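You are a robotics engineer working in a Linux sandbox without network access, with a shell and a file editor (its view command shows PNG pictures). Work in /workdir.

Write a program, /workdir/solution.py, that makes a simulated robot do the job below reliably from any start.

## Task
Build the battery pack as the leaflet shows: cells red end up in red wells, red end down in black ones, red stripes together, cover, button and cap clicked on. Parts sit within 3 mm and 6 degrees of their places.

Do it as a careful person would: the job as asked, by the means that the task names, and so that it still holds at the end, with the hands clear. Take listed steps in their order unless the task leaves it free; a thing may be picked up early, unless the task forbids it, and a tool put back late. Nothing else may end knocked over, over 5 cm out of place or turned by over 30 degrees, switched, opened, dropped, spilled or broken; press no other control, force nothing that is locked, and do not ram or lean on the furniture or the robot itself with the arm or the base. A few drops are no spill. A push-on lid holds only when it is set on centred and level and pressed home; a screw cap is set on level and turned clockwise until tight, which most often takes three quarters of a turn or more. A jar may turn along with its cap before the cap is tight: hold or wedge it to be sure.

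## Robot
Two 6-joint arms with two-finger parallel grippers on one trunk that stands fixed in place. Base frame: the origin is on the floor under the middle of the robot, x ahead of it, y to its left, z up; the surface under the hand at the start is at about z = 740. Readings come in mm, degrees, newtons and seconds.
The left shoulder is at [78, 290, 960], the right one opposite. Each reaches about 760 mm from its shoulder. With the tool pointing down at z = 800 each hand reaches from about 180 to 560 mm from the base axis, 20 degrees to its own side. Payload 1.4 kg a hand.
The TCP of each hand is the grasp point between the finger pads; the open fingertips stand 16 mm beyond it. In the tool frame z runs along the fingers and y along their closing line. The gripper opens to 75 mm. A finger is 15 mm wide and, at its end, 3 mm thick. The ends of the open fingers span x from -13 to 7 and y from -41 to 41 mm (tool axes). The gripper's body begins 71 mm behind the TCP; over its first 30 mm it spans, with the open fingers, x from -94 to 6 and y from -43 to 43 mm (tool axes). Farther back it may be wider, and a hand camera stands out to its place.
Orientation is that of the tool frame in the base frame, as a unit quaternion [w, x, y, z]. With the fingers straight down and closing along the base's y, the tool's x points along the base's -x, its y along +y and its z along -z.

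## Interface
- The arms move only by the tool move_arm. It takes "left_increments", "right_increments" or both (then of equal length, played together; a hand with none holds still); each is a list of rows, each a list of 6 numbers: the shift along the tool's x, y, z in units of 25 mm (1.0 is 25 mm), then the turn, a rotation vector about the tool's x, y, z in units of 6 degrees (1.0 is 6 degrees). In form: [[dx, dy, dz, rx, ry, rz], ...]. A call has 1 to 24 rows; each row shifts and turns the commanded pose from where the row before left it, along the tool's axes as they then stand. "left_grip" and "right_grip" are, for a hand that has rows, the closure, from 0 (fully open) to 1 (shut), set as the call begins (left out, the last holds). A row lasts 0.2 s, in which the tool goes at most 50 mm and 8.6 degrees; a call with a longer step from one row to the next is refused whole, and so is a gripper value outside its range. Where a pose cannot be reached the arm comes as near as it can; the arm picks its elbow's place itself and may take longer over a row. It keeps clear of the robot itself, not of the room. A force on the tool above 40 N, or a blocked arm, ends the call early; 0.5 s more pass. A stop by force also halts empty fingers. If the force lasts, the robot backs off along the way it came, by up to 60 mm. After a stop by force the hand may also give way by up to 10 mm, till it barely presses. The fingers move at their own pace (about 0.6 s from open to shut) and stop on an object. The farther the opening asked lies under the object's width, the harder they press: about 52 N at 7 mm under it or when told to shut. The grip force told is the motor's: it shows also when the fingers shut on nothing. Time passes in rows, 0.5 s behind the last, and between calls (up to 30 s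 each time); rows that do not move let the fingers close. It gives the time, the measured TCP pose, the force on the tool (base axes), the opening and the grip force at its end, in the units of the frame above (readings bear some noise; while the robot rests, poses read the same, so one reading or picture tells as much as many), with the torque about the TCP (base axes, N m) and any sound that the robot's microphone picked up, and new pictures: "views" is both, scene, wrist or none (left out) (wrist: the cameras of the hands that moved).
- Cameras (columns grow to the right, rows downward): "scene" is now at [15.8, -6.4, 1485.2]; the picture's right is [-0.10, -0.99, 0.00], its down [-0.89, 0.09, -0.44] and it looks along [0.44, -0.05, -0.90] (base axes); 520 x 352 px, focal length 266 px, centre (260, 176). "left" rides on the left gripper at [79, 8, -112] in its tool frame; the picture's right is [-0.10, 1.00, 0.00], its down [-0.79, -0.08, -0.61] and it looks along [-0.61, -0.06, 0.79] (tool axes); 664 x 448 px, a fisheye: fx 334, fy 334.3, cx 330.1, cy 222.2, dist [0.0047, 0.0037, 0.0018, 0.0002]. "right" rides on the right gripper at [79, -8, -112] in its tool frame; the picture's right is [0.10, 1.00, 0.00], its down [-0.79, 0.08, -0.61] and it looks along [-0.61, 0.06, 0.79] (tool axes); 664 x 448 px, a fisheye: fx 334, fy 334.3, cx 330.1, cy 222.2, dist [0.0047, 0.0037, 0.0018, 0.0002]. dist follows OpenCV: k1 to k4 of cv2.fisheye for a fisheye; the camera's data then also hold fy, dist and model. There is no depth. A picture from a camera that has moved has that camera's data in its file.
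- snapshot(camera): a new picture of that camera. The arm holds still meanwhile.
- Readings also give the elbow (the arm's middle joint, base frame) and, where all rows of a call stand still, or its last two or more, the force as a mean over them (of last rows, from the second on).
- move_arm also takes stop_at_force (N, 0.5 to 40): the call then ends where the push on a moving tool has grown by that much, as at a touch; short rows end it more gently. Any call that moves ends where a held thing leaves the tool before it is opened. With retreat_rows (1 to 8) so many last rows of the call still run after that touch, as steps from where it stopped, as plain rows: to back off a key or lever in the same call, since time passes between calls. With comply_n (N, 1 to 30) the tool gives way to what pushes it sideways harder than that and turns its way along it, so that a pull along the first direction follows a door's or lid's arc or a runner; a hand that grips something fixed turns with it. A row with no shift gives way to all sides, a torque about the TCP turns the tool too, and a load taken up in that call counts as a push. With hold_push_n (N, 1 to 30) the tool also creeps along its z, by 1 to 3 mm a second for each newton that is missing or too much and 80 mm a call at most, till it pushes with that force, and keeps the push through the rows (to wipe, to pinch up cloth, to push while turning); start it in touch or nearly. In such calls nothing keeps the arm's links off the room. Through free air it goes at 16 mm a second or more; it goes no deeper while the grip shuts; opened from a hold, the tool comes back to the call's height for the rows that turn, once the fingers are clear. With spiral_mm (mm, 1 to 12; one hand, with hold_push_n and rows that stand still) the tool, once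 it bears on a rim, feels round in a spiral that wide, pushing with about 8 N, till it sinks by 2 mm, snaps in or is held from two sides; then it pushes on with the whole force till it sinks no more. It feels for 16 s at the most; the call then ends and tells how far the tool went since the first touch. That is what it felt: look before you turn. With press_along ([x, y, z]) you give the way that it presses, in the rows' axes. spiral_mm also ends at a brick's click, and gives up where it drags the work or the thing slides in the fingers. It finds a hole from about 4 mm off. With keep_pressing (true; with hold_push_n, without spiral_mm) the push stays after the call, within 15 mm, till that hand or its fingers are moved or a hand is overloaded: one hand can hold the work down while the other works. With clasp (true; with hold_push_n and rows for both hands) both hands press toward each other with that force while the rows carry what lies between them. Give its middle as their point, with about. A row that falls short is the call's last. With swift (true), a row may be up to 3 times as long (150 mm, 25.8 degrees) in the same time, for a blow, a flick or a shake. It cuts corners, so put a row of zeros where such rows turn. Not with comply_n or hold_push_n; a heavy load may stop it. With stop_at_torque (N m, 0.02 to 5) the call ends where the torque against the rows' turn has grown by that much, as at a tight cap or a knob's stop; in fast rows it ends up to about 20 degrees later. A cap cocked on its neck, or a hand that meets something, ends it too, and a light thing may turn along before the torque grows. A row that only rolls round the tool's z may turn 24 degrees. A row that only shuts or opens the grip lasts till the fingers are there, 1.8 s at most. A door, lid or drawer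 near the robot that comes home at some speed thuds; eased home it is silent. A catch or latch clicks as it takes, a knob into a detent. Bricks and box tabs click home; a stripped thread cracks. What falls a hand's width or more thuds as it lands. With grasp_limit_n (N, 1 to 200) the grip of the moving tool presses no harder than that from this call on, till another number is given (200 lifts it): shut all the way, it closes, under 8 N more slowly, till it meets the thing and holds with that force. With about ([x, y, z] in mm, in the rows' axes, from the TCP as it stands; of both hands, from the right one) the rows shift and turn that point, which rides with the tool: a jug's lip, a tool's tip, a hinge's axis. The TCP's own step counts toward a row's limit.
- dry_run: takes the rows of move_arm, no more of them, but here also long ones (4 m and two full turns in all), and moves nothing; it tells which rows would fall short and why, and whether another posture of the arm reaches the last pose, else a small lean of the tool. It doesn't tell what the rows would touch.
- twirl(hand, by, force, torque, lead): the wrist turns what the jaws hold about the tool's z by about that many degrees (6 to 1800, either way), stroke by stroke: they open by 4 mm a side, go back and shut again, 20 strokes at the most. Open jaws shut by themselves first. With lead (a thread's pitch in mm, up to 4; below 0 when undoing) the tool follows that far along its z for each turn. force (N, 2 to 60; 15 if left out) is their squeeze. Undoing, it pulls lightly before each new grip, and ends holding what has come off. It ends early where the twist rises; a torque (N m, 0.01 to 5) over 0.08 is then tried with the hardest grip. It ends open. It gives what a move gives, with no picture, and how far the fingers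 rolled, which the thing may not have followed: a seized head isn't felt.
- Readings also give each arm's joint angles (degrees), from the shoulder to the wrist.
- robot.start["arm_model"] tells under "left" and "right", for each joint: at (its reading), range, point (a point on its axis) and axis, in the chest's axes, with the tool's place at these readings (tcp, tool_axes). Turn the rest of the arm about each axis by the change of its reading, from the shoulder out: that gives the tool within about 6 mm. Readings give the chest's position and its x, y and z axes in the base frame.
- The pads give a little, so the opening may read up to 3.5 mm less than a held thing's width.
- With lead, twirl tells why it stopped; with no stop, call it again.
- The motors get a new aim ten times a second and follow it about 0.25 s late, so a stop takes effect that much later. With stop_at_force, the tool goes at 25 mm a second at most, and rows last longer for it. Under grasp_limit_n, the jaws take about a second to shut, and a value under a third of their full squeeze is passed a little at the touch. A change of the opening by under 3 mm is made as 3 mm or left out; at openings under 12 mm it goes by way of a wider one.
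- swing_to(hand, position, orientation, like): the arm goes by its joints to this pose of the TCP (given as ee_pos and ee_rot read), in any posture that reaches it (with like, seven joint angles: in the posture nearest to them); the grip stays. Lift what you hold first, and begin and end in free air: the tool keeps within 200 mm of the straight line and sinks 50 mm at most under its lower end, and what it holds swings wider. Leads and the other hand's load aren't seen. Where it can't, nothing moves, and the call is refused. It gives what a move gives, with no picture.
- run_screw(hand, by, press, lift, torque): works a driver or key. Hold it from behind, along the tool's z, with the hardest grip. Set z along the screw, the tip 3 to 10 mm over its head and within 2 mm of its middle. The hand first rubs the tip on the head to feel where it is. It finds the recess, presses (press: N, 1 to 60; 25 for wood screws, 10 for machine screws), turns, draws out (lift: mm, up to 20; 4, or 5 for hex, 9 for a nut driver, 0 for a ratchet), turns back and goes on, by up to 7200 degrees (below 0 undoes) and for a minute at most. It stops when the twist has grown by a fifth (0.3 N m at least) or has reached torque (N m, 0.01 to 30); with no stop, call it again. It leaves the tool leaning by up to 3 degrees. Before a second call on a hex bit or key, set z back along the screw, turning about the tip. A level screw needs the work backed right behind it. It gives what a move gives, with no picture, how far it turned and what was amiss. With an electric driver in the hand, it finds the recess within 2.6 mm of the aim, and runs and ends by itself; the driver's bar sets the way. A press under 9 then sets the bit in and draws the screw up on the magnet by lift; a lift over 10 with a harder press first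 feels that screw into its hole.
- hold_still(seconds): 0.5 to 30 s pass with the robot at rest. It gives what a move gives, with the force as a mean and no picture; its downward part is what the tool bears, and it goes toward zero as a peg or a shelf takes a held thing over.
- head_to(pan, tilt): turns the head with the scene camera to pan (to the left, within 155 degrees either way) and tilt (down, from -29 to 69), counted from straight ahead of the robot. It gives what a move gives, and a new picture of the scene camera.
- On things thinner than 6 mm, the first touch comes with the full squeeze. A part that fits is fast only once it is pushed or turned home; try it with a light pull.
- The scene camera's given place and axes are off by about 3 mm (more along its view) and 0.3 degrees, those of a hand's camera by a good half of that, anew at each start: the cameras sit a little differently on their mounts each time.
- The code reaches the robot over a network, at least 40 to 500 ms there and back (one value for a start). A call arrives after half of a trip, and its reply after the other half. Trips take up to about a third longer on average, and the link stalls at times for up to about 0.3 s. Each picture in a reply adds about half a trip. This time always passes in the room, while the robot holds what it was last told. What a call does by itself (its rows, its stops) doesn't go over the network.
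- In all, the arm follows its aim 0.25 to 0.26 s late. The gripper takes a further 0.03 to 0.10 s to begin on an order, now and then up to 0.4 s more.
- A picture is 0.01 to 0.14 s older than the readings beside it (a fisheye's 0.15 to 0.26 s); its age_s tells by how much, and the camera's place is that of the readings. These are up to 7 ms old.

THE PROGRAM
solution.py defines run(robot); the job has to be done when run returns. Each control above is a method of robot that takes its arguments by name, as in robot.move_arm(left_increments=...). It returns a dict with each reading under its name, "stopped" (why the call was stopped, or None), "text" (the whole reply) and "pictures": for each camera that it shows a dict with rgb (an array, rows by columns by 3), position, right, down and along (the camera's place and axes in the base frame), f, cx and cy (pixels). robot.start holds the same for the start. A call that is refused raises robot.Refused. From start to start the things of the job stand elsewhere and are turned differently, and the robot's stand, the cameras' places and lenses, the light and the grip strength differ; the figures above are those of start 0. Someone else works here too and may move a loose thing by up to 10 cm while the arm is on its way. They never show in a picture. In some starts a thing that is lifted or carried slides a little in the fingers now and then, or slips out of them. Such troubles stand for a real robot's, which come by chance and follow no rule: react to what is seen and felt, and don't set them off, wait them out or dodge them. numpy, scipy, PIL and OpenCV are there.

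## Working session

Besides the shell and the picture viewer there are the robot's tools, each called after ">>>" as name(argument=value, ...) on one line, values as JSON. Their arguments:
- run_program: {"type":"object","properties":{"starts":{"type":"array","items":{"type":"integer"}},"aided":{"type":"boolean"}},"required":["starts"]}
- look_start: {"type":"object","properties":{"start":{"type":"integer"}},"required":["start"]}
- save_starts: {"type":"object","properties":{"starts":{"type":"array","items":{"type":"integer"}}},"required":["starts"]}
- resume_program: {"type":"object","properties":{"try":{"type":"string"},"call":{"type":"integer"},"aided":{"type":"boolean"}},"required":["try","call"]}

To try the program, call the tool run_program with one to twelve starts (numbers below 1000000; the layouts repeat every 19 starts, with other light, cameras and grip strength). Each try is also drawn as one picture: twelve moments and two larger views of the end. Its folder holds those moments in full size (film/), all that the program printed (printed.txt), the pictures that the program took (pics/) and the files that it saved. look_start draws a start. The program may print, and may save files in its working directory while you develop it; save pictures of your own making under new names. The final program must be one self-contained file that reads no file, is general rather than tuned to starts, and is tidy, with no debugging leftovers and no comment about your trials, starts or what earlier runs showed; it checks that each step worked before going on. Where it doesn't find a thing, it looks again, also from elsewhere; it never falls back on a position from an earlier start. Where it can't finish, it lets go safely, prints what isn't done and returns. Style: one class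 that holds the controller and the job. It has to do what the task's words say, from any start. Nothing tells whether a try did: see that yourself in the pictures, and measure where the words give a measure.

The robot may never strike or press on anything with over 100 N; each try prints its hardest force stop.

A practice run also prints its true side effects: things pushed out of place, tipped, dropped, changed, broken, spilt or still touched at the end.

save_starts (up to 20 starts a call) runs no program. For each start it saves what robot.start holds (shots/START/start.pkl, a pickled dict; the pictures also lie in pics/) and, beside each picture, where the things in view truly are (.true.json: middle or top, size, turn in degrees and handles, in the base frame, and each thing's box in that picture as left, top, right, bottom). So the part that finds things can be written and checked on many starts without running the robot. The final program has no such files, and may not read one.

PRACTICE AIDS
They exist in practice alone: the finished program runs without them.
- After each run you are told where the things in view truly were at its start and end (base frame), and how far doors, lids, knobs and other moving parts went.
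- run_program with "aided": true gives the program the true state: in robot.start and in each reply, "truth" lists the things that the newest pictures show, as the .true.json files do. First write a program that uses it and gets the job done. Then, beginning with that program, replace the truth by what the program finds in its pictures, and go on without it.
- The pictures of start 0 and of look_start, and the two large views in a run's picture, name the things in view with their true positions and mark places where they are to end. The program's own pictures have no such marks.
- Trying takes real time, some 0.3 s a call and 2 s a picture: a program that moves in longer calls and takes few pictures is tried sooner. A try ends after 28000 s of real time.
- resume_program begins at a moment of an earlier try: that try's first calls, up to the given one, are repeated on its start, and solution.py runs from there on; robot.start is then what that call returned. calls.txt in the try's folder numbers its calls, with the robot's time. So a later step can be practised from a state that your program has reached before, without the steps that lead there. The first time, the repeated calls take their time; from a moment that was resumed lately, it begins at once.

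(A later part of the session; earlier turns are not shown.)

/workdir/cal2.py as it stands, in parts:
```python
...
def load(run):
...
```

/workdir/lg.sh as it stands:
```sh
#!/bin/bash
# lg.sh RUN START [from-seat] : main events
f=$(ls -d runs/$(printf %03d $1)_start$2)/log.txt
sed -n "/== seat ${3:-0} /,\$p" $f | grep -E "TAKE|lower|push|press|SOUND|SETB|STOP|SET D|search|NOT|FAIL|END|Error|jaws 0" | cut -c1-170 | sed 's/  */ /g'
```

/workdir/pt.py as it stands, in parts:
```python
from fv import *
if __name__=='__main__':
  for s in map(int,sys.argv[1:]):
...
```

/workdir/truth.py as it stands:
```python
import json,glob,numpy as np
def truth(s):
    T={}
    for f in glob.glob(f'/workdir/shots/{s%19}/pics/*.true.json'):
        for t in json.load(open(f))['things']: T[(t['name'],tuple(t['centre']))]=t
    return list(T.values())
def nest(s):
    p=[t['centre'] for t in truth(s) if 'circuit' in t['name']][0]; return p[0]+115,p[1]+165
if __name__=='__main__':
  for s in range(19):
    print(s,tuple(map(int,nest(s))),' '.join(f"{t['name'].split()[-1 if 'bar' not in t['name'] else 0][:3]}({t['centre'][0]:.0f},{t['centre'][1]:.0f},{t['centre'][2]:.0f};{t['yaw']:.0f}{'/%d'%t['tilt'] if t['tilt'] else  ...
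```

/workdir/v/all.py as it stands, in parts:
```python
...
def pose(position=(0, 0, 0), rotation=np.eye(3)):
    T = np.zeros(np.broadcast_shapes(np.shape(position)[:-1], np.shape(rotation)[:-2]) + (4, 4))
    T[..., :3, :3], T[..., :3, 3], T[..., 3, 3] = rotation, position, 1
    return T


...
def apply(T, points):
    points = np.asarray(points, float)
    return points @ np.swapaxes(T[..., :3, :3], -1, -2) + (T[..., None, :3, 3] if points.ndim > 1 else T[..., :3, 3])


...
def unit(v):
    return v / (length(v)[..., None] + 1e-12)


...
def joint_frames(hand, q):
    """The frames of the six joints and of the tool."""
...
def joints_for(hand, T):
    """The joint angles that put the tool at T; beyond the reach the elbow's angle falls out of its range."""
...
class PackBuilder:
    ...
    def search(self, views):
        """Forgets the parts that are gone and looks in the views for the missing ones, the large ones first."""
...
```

View /workdir/v/a.png

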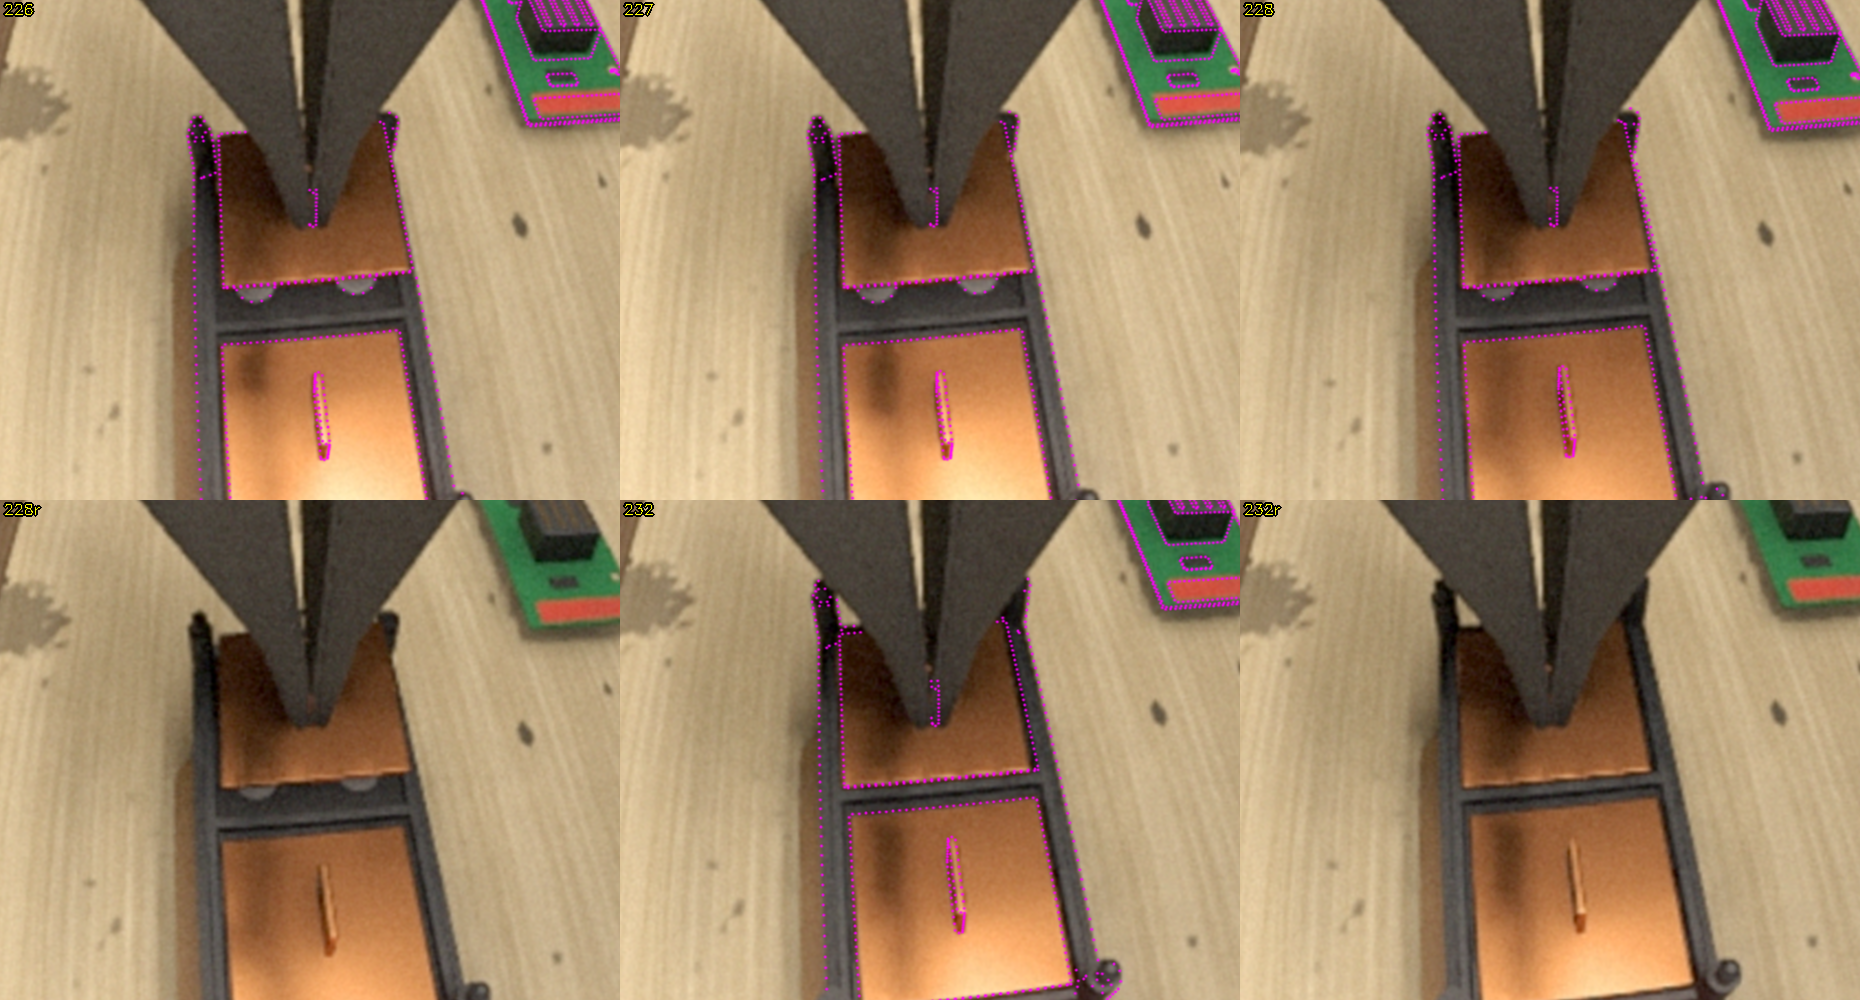

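```bash
cd /workdir
cat > body.py <<'E'
from lib import *
import re
B=[];FREE=[]
for s in (0,5,3,2):
    for h,P,t in pickle.load(open(f'runs/015_start{s}/dry.pkl','rb')):
        m=re.search(r'\(row (\d+): the arm would meet[^;]*; short by ([\d.]+) mm and ([\d.]+)',t)
        q=joints_for(h,P)
        if m and int(m.group(1))>3:
            k=int(m.group(1))-1; d=unit(P[3,:3,3]-P[2,:3,3]); T=pose(-d*float(m.group(2)))@P[k]
            B.append(joints_for(h,T)); FREE+=list(q[2:k])
        elif 'every' in t: FREE+=list(q[2:])
B=np.array(B); FREE=np.array(FREE)   # joint angles are mirrored: treat all as left
if __name__=='__main__':
    print(len(B),len(FREE)); F=joint_frames('left',B); ims=[]
    for name,p in (('cam',apply(F[-1],(86,0,-121))),('tcp',apply(F[-1],(0,0,0))),('wrist',F[4][:,:3,3]),('palmback',apply(F[-1],(-85,0,-85)))):
        for ax,off in ((1,300),(2,-600)):
            im=np.full((340,800 if ax==1 else 500,3),255,'u1')
            for g in range(0,900,100): cv2.line(im,(g,0),(g,340),(210,210,210)); cv2.line(im,(0,339-g),(900,339-g),(210,210,210))
            for a in p:
                c=cv2.applyColorMap(np.uint8([[np.clip((a[2]-740)/330 if ax==1 else (a[1]+250)/800,0,1)*255]]),cv2.COLORMAP_JET)[0,0].tolist()
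                cv2.circle(im,(int(a[ax]+off),int(339-a[0])),3,c,-1)
            cv2.putText(im,name+' x vs '+'xyz'[ax]+' from %d'%-off,(3,14),0,.5,(0,0,0)); ims.append(im)
    cv2.imwrite('v/a.png',np.vstack([np.hstack(ims[i:i+2]) for i in (0,2,4)]))
E
python body.py
```

```text
448 6951
```

```bash
cd /workdir && wc -l src/*.py dev/*.py && cat build.sh && ls runs | tail -5
```

```text
    97 src/a_geom.py
   125 src/b_solid.py
    80 src/c_parts.py
   205 src/d_vision.py
   108 src/e_arm.py
   253 src/f_find.py
   121 src/g_paths.py
   263 src/h_plan.py
   292 src/k_robot.py
   175 src/l_job.py
    27 dev/dither.py
     7 dev/first.py
     5 dev/full.py
    90 dev/log.py
    36 dev/snap.py
    17 dev/survey.py
  1901 total
#!/bin/bash
# usage: build.sh [dev files...]  -> solution.py
cd /workdir; cat src/*.py "$@" > solution.py; python -m py_compile solution.py && wc -l solution.py
014_start4
015_start0
015_start2
015_start3
015_start5
```

```bash
cd /workdir && cat src/a_geom.py src/b_solid.py src/c_parts.py
```

```text
"""Builds the battery pack of the leaflet with two arms and their hand cameras.

Every part is a small solid model. Pictures are matched to these models by colour and by edges, which gives
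the true pose of the hand, of the part to take, of the part in the fingers and of the pack built so far.
A planner picks the hand, the grasp and any stops on the way for a new grip; after each placing a picture
tells whether the part sits. Lengths are in mm, angles in degrees, poses are 4 x 4 matrices in the base frame.
"""
import cv2
import numpy as np
from scipy.spatial import ConvexHull
from scipy.spatial.transform import Rotation


class Record:
    """A bundle of named values."""

    def __init__(self, **values):
        vars(self).update(values)


# ---------------------------------------------------------------- poses (single, or arrays of them)

UP = np.array([0.0, 0.0, 1.0])


def pose(position=(0, 0, 0), rotation=np.eye(3)):
    T = np.zeros(np.broadcast_shapes(np.shape(position)[:-1], np.shape(rotation)[:-2]) + (4, 4))
    T[..., :3, :3], T[..., :3, 3], T[..., 3, 3] = rotation, position, 1
    return T


def shift(x=0.0, y=0.0, z=0.0):
    return pose(np.stack(np.broadcast_arrays(x, y, z), -1))


def turn(axis, angle):
    i, j = {"x": (1, 2), "y": (2, 0), "z": (0, 1)}[axis]
    T = pose(np.zeros(np.shape(angle) + (3,)))
    T[..., i, i] = T[..., j, j] = np.cos(np.radians(angle))
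    T[..., j, i] = np.sin(np.radians(angle))
    T[..., i, j] = -T[..., j, i]
    return T


def inv(T):
    back = np.swapaxes(T[..., :3, :3], -1, -2)
    return pose(-(back @ T[..., :3, 3:])[..., 0], back)


def apply(T, points):
    points = np.asarray(points, float)
    return points @ np.swapaxes(T[..., :3, :3], -1, -2) + (T[..., None, :3, 3] if points.ndim > 1 else T[..., :3, 3])


def length(v):
    return np.linalg.norm(v, axis=-1)


def unit(v):
    return v / (length(v)[..., None] + 1e-12)


def angle_between(a, b):
    return np.degrees(np.arccos(np.clip((unit(a) * unit(b)).sum(-1), -1, 1)))


def heading(v):
    return np.degrees(np.arctan2(v[..., 1], v[..., 0]))


def moved(T, twist):
    """T shifted by a twist's first three numbers and turned about its own origin by the rest, in base axes."""
    twist = np.asarray(twist, float)
    turned = Rotation.from_rotvec(np.radians(twist[..., 3:])).as_matrix() @ T[..., :3, :3]
    return pose(T[..., :3, 3] + twist[..., :3], turned)


def twist_between(A, B):
    """The twist that takes pose A to pose B."""
    turned = Rotation.from_matrix(B[..., :3, :3] @ np.swapaxes(A[..., :3, :3], -1, -2)).as_rotvec()
    return np.concatenate([B[..., :3, 3] - A[..., :3, 3], np.degrees(turned)], -1)


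def line_between(A, B, step, turn_step=6.0):
    """Poses from just after A to B, evenly spaced."""
    twist = twist_between(A, B)
    count = int(np.ceil(max(length(twist[:3]) / step, length(twist[3:]) / turn_step, 1e-6)))
    return moved(A, np.outer(np.arange(1, count + 1) / count, twist))


def spread(*sigmas, axes=np.eye(4), lever=(0, 0, 0)):
    """The covariance of a twist whose sigmas are given along the axes of a pose, felt at the end of a lever."""
    both = np.kron(np.eye(2), axes[:3, :3])
    both[:3, 3:] = np.radians(np.cross(axes[:3, :3].T, lever).T)
    return both @ np.diag(np.square(np.array(sigmas, float))) @ both.T


# ---------------------------------------------------------------- solid models

SIDE_LIGHT = np.array([0.58, 0.54, 0.45])  # on an upright face, as a share of the light on a level one


def rect(long, wide, radius=0.0, at=(0, 0)):
    """A rectangle's outline, anticlockwise, with rounded corners if a radius is given."""
    angles = np.radians([0, 22.5, 45, 67.5, 90] if radius else [0])
    return np.array([(at[0] + sx * (long / 2 - radius) + radius * np.cos(a + k * np.pi / 2),
                      at[1] + sy * (wide / 2 - radius) + radius * np.sin(a + k * np.pi / 2))
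                     for k, (sx, sy) in enumerate([(1, 1), (-1, 1), (-1, -1), (1, -1)]) for a in angles])


def disc(diameter, at=(0, 0), sides=20):
    angles = np.arange(sides) * 2 * np.pi / sides
    return np.c_[np.cos(angles), np.sin(angles)] * diameter / (1 + np.cos(np.pi / sides)) + at


def loft(low, high, colour, holes=(), shiny=False):
    """The convex solid between two outlines of equally many points, less its convex holes."""
    n, corners = len(low), np.vstack([low, high])
    middle = corners.mean(0)
    low_next, high_next = np.roll(low, -1, 0), np.roll(high, -1, 0)
    normals = np.vstack([np.cross(high_next - low, high - low_next),
                         np.cross(low - middle, low_next - middle).sum(0),
                         np.cross(high - middle, high_next - middle).sum(0)])
    on_face = np.vstack([low, low[0], high[0]])
    normals = unit(normals) * np.sign(((on_face - middle) * normals).sum(1))[:, None]
    side = np.arange(n)
    return Record(normals=normals, offsets=(corners @ normals.T).max(0), corners=corners, middle=middle,
                  radius=np.linalg.norm(corners - middle, axis=1).max(), colour=np.array(colour, float),
                  holes=holes, shiny=shiny, painted=False,
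                  starts=np.vstack([low, high, low]), ends=np.vstack([low_next, high_next, high]),
                  faces=np.c_[np.r_[side, side, side], np.r_[[n] * n, [n + 1] * n, (side - 1) % n]])


def prism(outline, z0, z1, colour, holes=(), shiny=False, frame=np.eye(4)):
    low, high = (apply(frame, np.c_[outline, np.full(len(outline), z)]) for z in (z0, z1))
    return loft(low, high, colour, holes, shiny)


def patch(outline, z, colour, shiny=False, frame=np.eye(4)):
    """A mark painted on a face."""
    mark = prism(outline, z - 0.05, z + 0.05, colour, shiny=shiny, frame=frame)
    top = slice(len(outline), 2 * len(outline))
    mark.starts, mark.ends, mark.faces, mark.painted = mark.starts[top], mark.ends[top], mark.faces[top], True
    return mark


def side_patches(outline, half_width, colour):
    """The same mark on both long sides; the outline is given in x and z."""
    return [patch(outline * [1, s], half_width, colour, frame=turn("x", 90 * s)) for s in (1, -1)]


def model(solids, step=2.0, **facts):
    """A rigid thing made of solids, with points strung along all their edges."""
    columns = []
    for solid in solids:
        for piece in (solid, *solid.holes):
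            along = piece.ends - piece.starts
            counts = np.ceil(np.linalg.norm(along, axis=1) / step - 0.377).astype(int)
            edge = np.repeat(np.arange(len(counts)), counts)
            share = np.concatenate([(np.arange(n) + 0.5) / max(n, 1) for n in counts])
            columns.append((piece.starts[edge] + along[edge] * share[:, None], unit(along)[edge],
                            piece.normals[piece.faces[edge]], np.full(len(edge), piece is not solid)))
    points, tangents, normals, hollow = (np.concatenate(c) for c in zip(*columns))
    corners = np.vstack([s.corners for s in solids])
    low, high = corners.min(0), corners.max(0)
    return Record(solids=solids, points=points, tangents=tangents, normals=normals, hollow=hollow,
                  corners=corners, low=low, high=high, middle=(low + high) / 2,
                  radius=np.linalg.norm(high - low) / 2, **facts)


def near_ray(origin, rays, middle, radius):
    way = middle - origin
    reach = way @ way - radius ** 2
    return np.flatnonzero(rays @ way > np.sqrt(reach)) if reach > 0 else np.arange(len(rays))


def crossing(solid, origin, rays):
    """Where rays enter and leave a convex solid, and by which faces."""
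    slope = rays @ solid.normals.T
    slope[slope == 0] = 1e-12
    t = (solid.offsets - solid.normals @ origin) / slope
    entering, leaving = np.where(slope < 0, t, -np.inf), np.where(slope > 0, t, np.inf)
    face_in, face_out, rows = entering.argmax(1), leaving.argmin(1), np.arange(len(rays))
    return entering[rows, face_in], leaving[rows, face_out], face_in, face_out


def cast(things, origin, rays, favoured=0):
    """What the rays meet first: its distance, index among the things, shaded colour and shine.

    The first so many things are favoured: they show even where they sink a little into the others.
    """
    n = len(rays)
    hit = Record(depth=np.full(n, np.inf), thing=np.full(n, -1), colour=np.full((n, 3), 90.0),
                 shiny=np.zeros(n, bool))
    for index, thing in enumerate(things):
        near = near_ray(origin, rays, apply(thing.pose, thing.model.middle), thing.model.radius)
        if not len(near):
            continue
        start, local = apply(inv(thing.pose), origin), rays[near] @ thing.pose[:3, :3]
        slack = 4.0 * (index >= favoured) * (hit.thing >= 0) * (hit.thing < favoured)
        for solid in thing.model.solids:
            k = near_ray(start, local, solid.middle, solid.radius)
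            if not len(k):
                continue
            t, end, face, _ = crossing(solid, start, local[k])
            keep = (t < end) & (t > 0) & (t < hit.depth[near[k]])
            k, t, end = k[keep], t[keep], end[keep]
            normal, colour = solid.normals[face[keep]], np.tile(solid.colour, (len(k), 1))
            for hole in solid.holes:
                h = near_ray(start, local[k], hole.middle, hole.radius)
                t0, t1, _, face = crossing(hole, start, local[k[h]])
                inside = (t0 <= t[h] + 0.5) & (t[h] < t1) & (t0 < t1)
                h = h[inside]
                t[h], normal[h], colour[h] = t1[inside], -hole.normals[face[inside]], hole.colour
            keep = (t < end) & (t < hit.depth[near[k]] - slack[near[k]])
            k = near[k[keep]]
            sky = np.clip(normal[keep] @ thing.pose[2, :3], -0.3, 1)[:, None]
            hit.depth[k], hit.thing[k], hit.shiny[k] = t[keep], index, solid.shiny
            hit.colour[k] = colour[keep] * (sky + (1 - sky) * SIDE_LIGHT)
    return hit


# ---------------------------------------------------------------- the things on the bench
# A part's frame has its origin in the middle of its foot and x along the pack, with the red end at -x.

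BOARD, TABLE, OAK, PAPER = (215, 195, 150), (118, 93, 68), (186, 146, 95), (225, 218, 200)
SLATE, BLACK, WHITE, WELL, DARK = (80, 85, 92), (57, 57, 56), (232, 228, 208), (122, 108, 104), (20, 20, 20)
RED, GREEN, LACQUER, STRIPE, TEAL = (215, 78, 64), (100, 150, 93), (62, 132, 77), (225, 92, 78), (50, 90, 90)
COPPER, YELLOW, ORANGE, STEEL, LABEL = (155, 88, 44), (215, 175, 45), (238, 128, 50), (175, 175, 175), (200, 175, 115)
TAB = (130, 55, 30)

BOARD_SIZE, BOARD_MIDDLE, BOARD_HEIGHT = (800, 290), (0, -30), 12
RACK_HOLES = [(-240 + 50 * i, -75 + 27 * j) for i in range(-2, 3) for j in (-1, 1)]
PITCH = 21.5
WELLS = [(PITCH * i, PITCH * j / 2, i % 2 == 0) for j in (1, -1) for i in range(2, -3, -1)]  # x, y, whether it is red
PINS = ((-32.2, -21), (52.5, 21))

GROUND = model([prism(rect(1200, 785, at=(60, 162)), -50, -BOARD_HEIGHT, TABLE)], step=1000)
BENCH = model([prism(rect(*BOARD_SIZE, at=BOARD_MIDDLE), -BOARD_HEIGHT, 0, BOARD),
               prism(rect(140.3, 76.1, 10.6), 0, 6.8, OAK, [prism(rect(122, 57.8, 3), 0.2, 6.81, DARK)]),
               prism(rect(236, 88, at=(-240, -75)), 0, 17.8, OAK,
                     [prism(disc(19.8, at, 12), 0.5, 17.81, (100, 75, 45)) for at in RACK_HOLES])], step=5)
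FIXTURES = model([*BENCH.solids[1:], prism(rect(112, 49, at=(165, -115)), 0, 9, OAK)], step=1000)
LEAFLET = model([prism(rect(297, 420, at=(148.5, 0)), -3, 0, PAPER, frame=turn("y", -60))], step=8)
SURROUNDINGS = model([prism(rect(100, 2000, at=(720, 0)), -50, 900, STEEL),  # the walls to the right and behind
                      prism(rect(2000, 100, at=(0, 610)), -50, 900, STEEL),
                      loft(np.c_[disc(216, (542, 138), 10), np.full(10, -12)],  # a heap of cloth
                           np.c_[disc(130, (545, 135), 10), np.full(10, 120)], TEAL)], step=1000)
STAND = model([prism(rect(3000, 3000), -50, -BOARD_HEIGHT - 0.5, STEEL)], step=1000)
FLOORS = (GROUND, BENCH, STAND)
TRAY = model([prism(rect(119.5, 55.2, 3.8), 0, 14.2, SLATE, [prism(rect(112.1, 47.7, 2), 3.3, 14.21, SLATE)]),
              *side_patches(rect(12.3, 9.4, at=(-49.8, 9.5)), 27.6, RED)])
CRADLE = model([prism(rect(112.3, 48.1, 4), 0, 24.6, WHITE,
                      [prism(disc(18.3, (x, y)), 3, 24.61, WELL) for x, y, _ in WELLS]),
                *(mark for x, _, red in WELLS[:5]
                  for mark in side_patches(rect(16, 8.5, at=(x, 20.2)), 24.05, RED if red else BLACK))])
CELL = model([prism(disc(18), 0, 58, GREEN), prism(disc(18), 58, 65, RED), patch(disc(7.2, sides=12), 65, STEEL, True),
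              patch(disc(14, sides=12), 0, STEEL, True, turn("x", 180))], step=1.3)
CARRIER = model([prism(rect(112, 47.6, 3.3), 0, 10.7, BLACK),
                 prism(rect(107, 42.3), 10.7, 13.3, BLACK, [prism(rect(104, 39.3), 10.6, 13.31, BLACK)]),
                 patch(rect(2, 35.6, at=(-55, 0)), 13.3, RED), *side_patches(rect(12.3, 10.6, at=(-46, 5.4)), 23.8, RED),
                 *(patch(disc(8.5, (x, y), 12), 10.7, STEEL) for x, y, _ in WELLS),
                 *(prism(disc(5.2, (x, s * y), 8), 10.7, 24.7, BLACK) for x, y in PINS for s in (-1, 1)),
                 *(prism(disc(3, at, 6), 24.7, 28.7, BLACK) for at in PINS)])
NARROW_BAR, WIDE_BAR = (model([prism(rect(size, 36.4), 0, 0.6, COPPER, shiny=True),
                               prism(rect(13.7, 1.2), 0.6, 12.6, TAB, shiny=True)], step=1.3) for size in (16.1, 37.5))
CIRCUIT = model([prism(rect(111.8, 48.9), 0, 1.2, LACQUER, [prism(disc(3.8, at, 10), -0.01, 1.21, DARK) for at in PINS], True),
                 prism(rect(25.3, 25.4, at=(-11, 0)), 1.2, 17.4, BLACK), patch(rect(10.2, 38.3, at=(-48.8, 0)), 1.2, STRIPE),
                 *(patch(rect(20.2, 1.8, at=(-11, y)), 17.4, LABEL) for y in (-9, -3, 3, 9)),
                 *(prism(rect(a, b, at=(x, y)), 1.2, 1.7, BLACK) for a, b, x, y in (
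                     (6, 12, -35, 4), (10, 10, 16, 8), (8, 6, 16, -10), (8, 6, 32, -9), (12, 4, 34, 9), (4, 14, 45, 0)))])
COVER = model([prism(rect(120.1, 57, 4), 0, 79, SLATE, [prism(rect(116, 53), -0.01, 79.01, DARK)]),
               prism(rect(120, 56.8), 79, 81, SLATE, [prism(rect(29, 29, at=(-11, 0)), 78.99, 81.01, DARK)]),
               *(prism(rect(77.4, 5.8, at=(-17.1, y)), 81, 85.6, BLACK) for y in (-23, 23)),
               prism(rect(21.6, 30.9, 3, (42.4, 0)), 81, 86, BLACK, [prism(rect(17.1, 24.7, 1, (42.4, 0)), 80.9, 86.01, BLACK)]),
               *side_patches(rect(12.3, 78.2, at=(-50.1, 39.1)), 28.5, RED),
               *side_patches(rect(62, 15.3, at=(8, 41.6)), 28.5, LABEL)])
CAP = model([prism(rect(34, 34, 3.3), 0, 12.7, YELLOW)], step=1.3)
BUTTON = model([prism(rect(16.1, 23.9, 2.2), 0, 15.5, ORANGE)], step=1.0)

# The hand, in the tool frame. A finger's sections: z, front and back in x, thickness.
FINGER_SECTIONS = ((15.1, 6.2, -5.9, 2.7), (-11.4, 6.1, -25.8, 7.5), (-50.5, 6.2, -48.1, 23.6), (-66, 6.2, -56, 23.6))


def finger(side):
    cuts = [np.array([(front, 0, z), (front, side * thick, z), (back, side * thick, z), (back, 0, z)])
            for z, front, back, thick in FINGER_SECTIONS]
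    return model([loft(a, b, BLACK) for a, b in zip(cuts, cuts[1:])], step=1.0)


FINGERS = {side: finger(side) for side in (-1, 1)}
PALM = model([prism(rect(110, 140, at=(-44, 0)), -130, -61, BLACK)], step=100)


def thing(shape, T, **facts):
    return Record(model=shape, pose=T, **facts)


def hand_things(tool, opening):
    return [thing(FINGERS[s], tool @ shift(y=s * opening / 2)) for s in (-1, 1)] + [thing(PALM, tool)]
```

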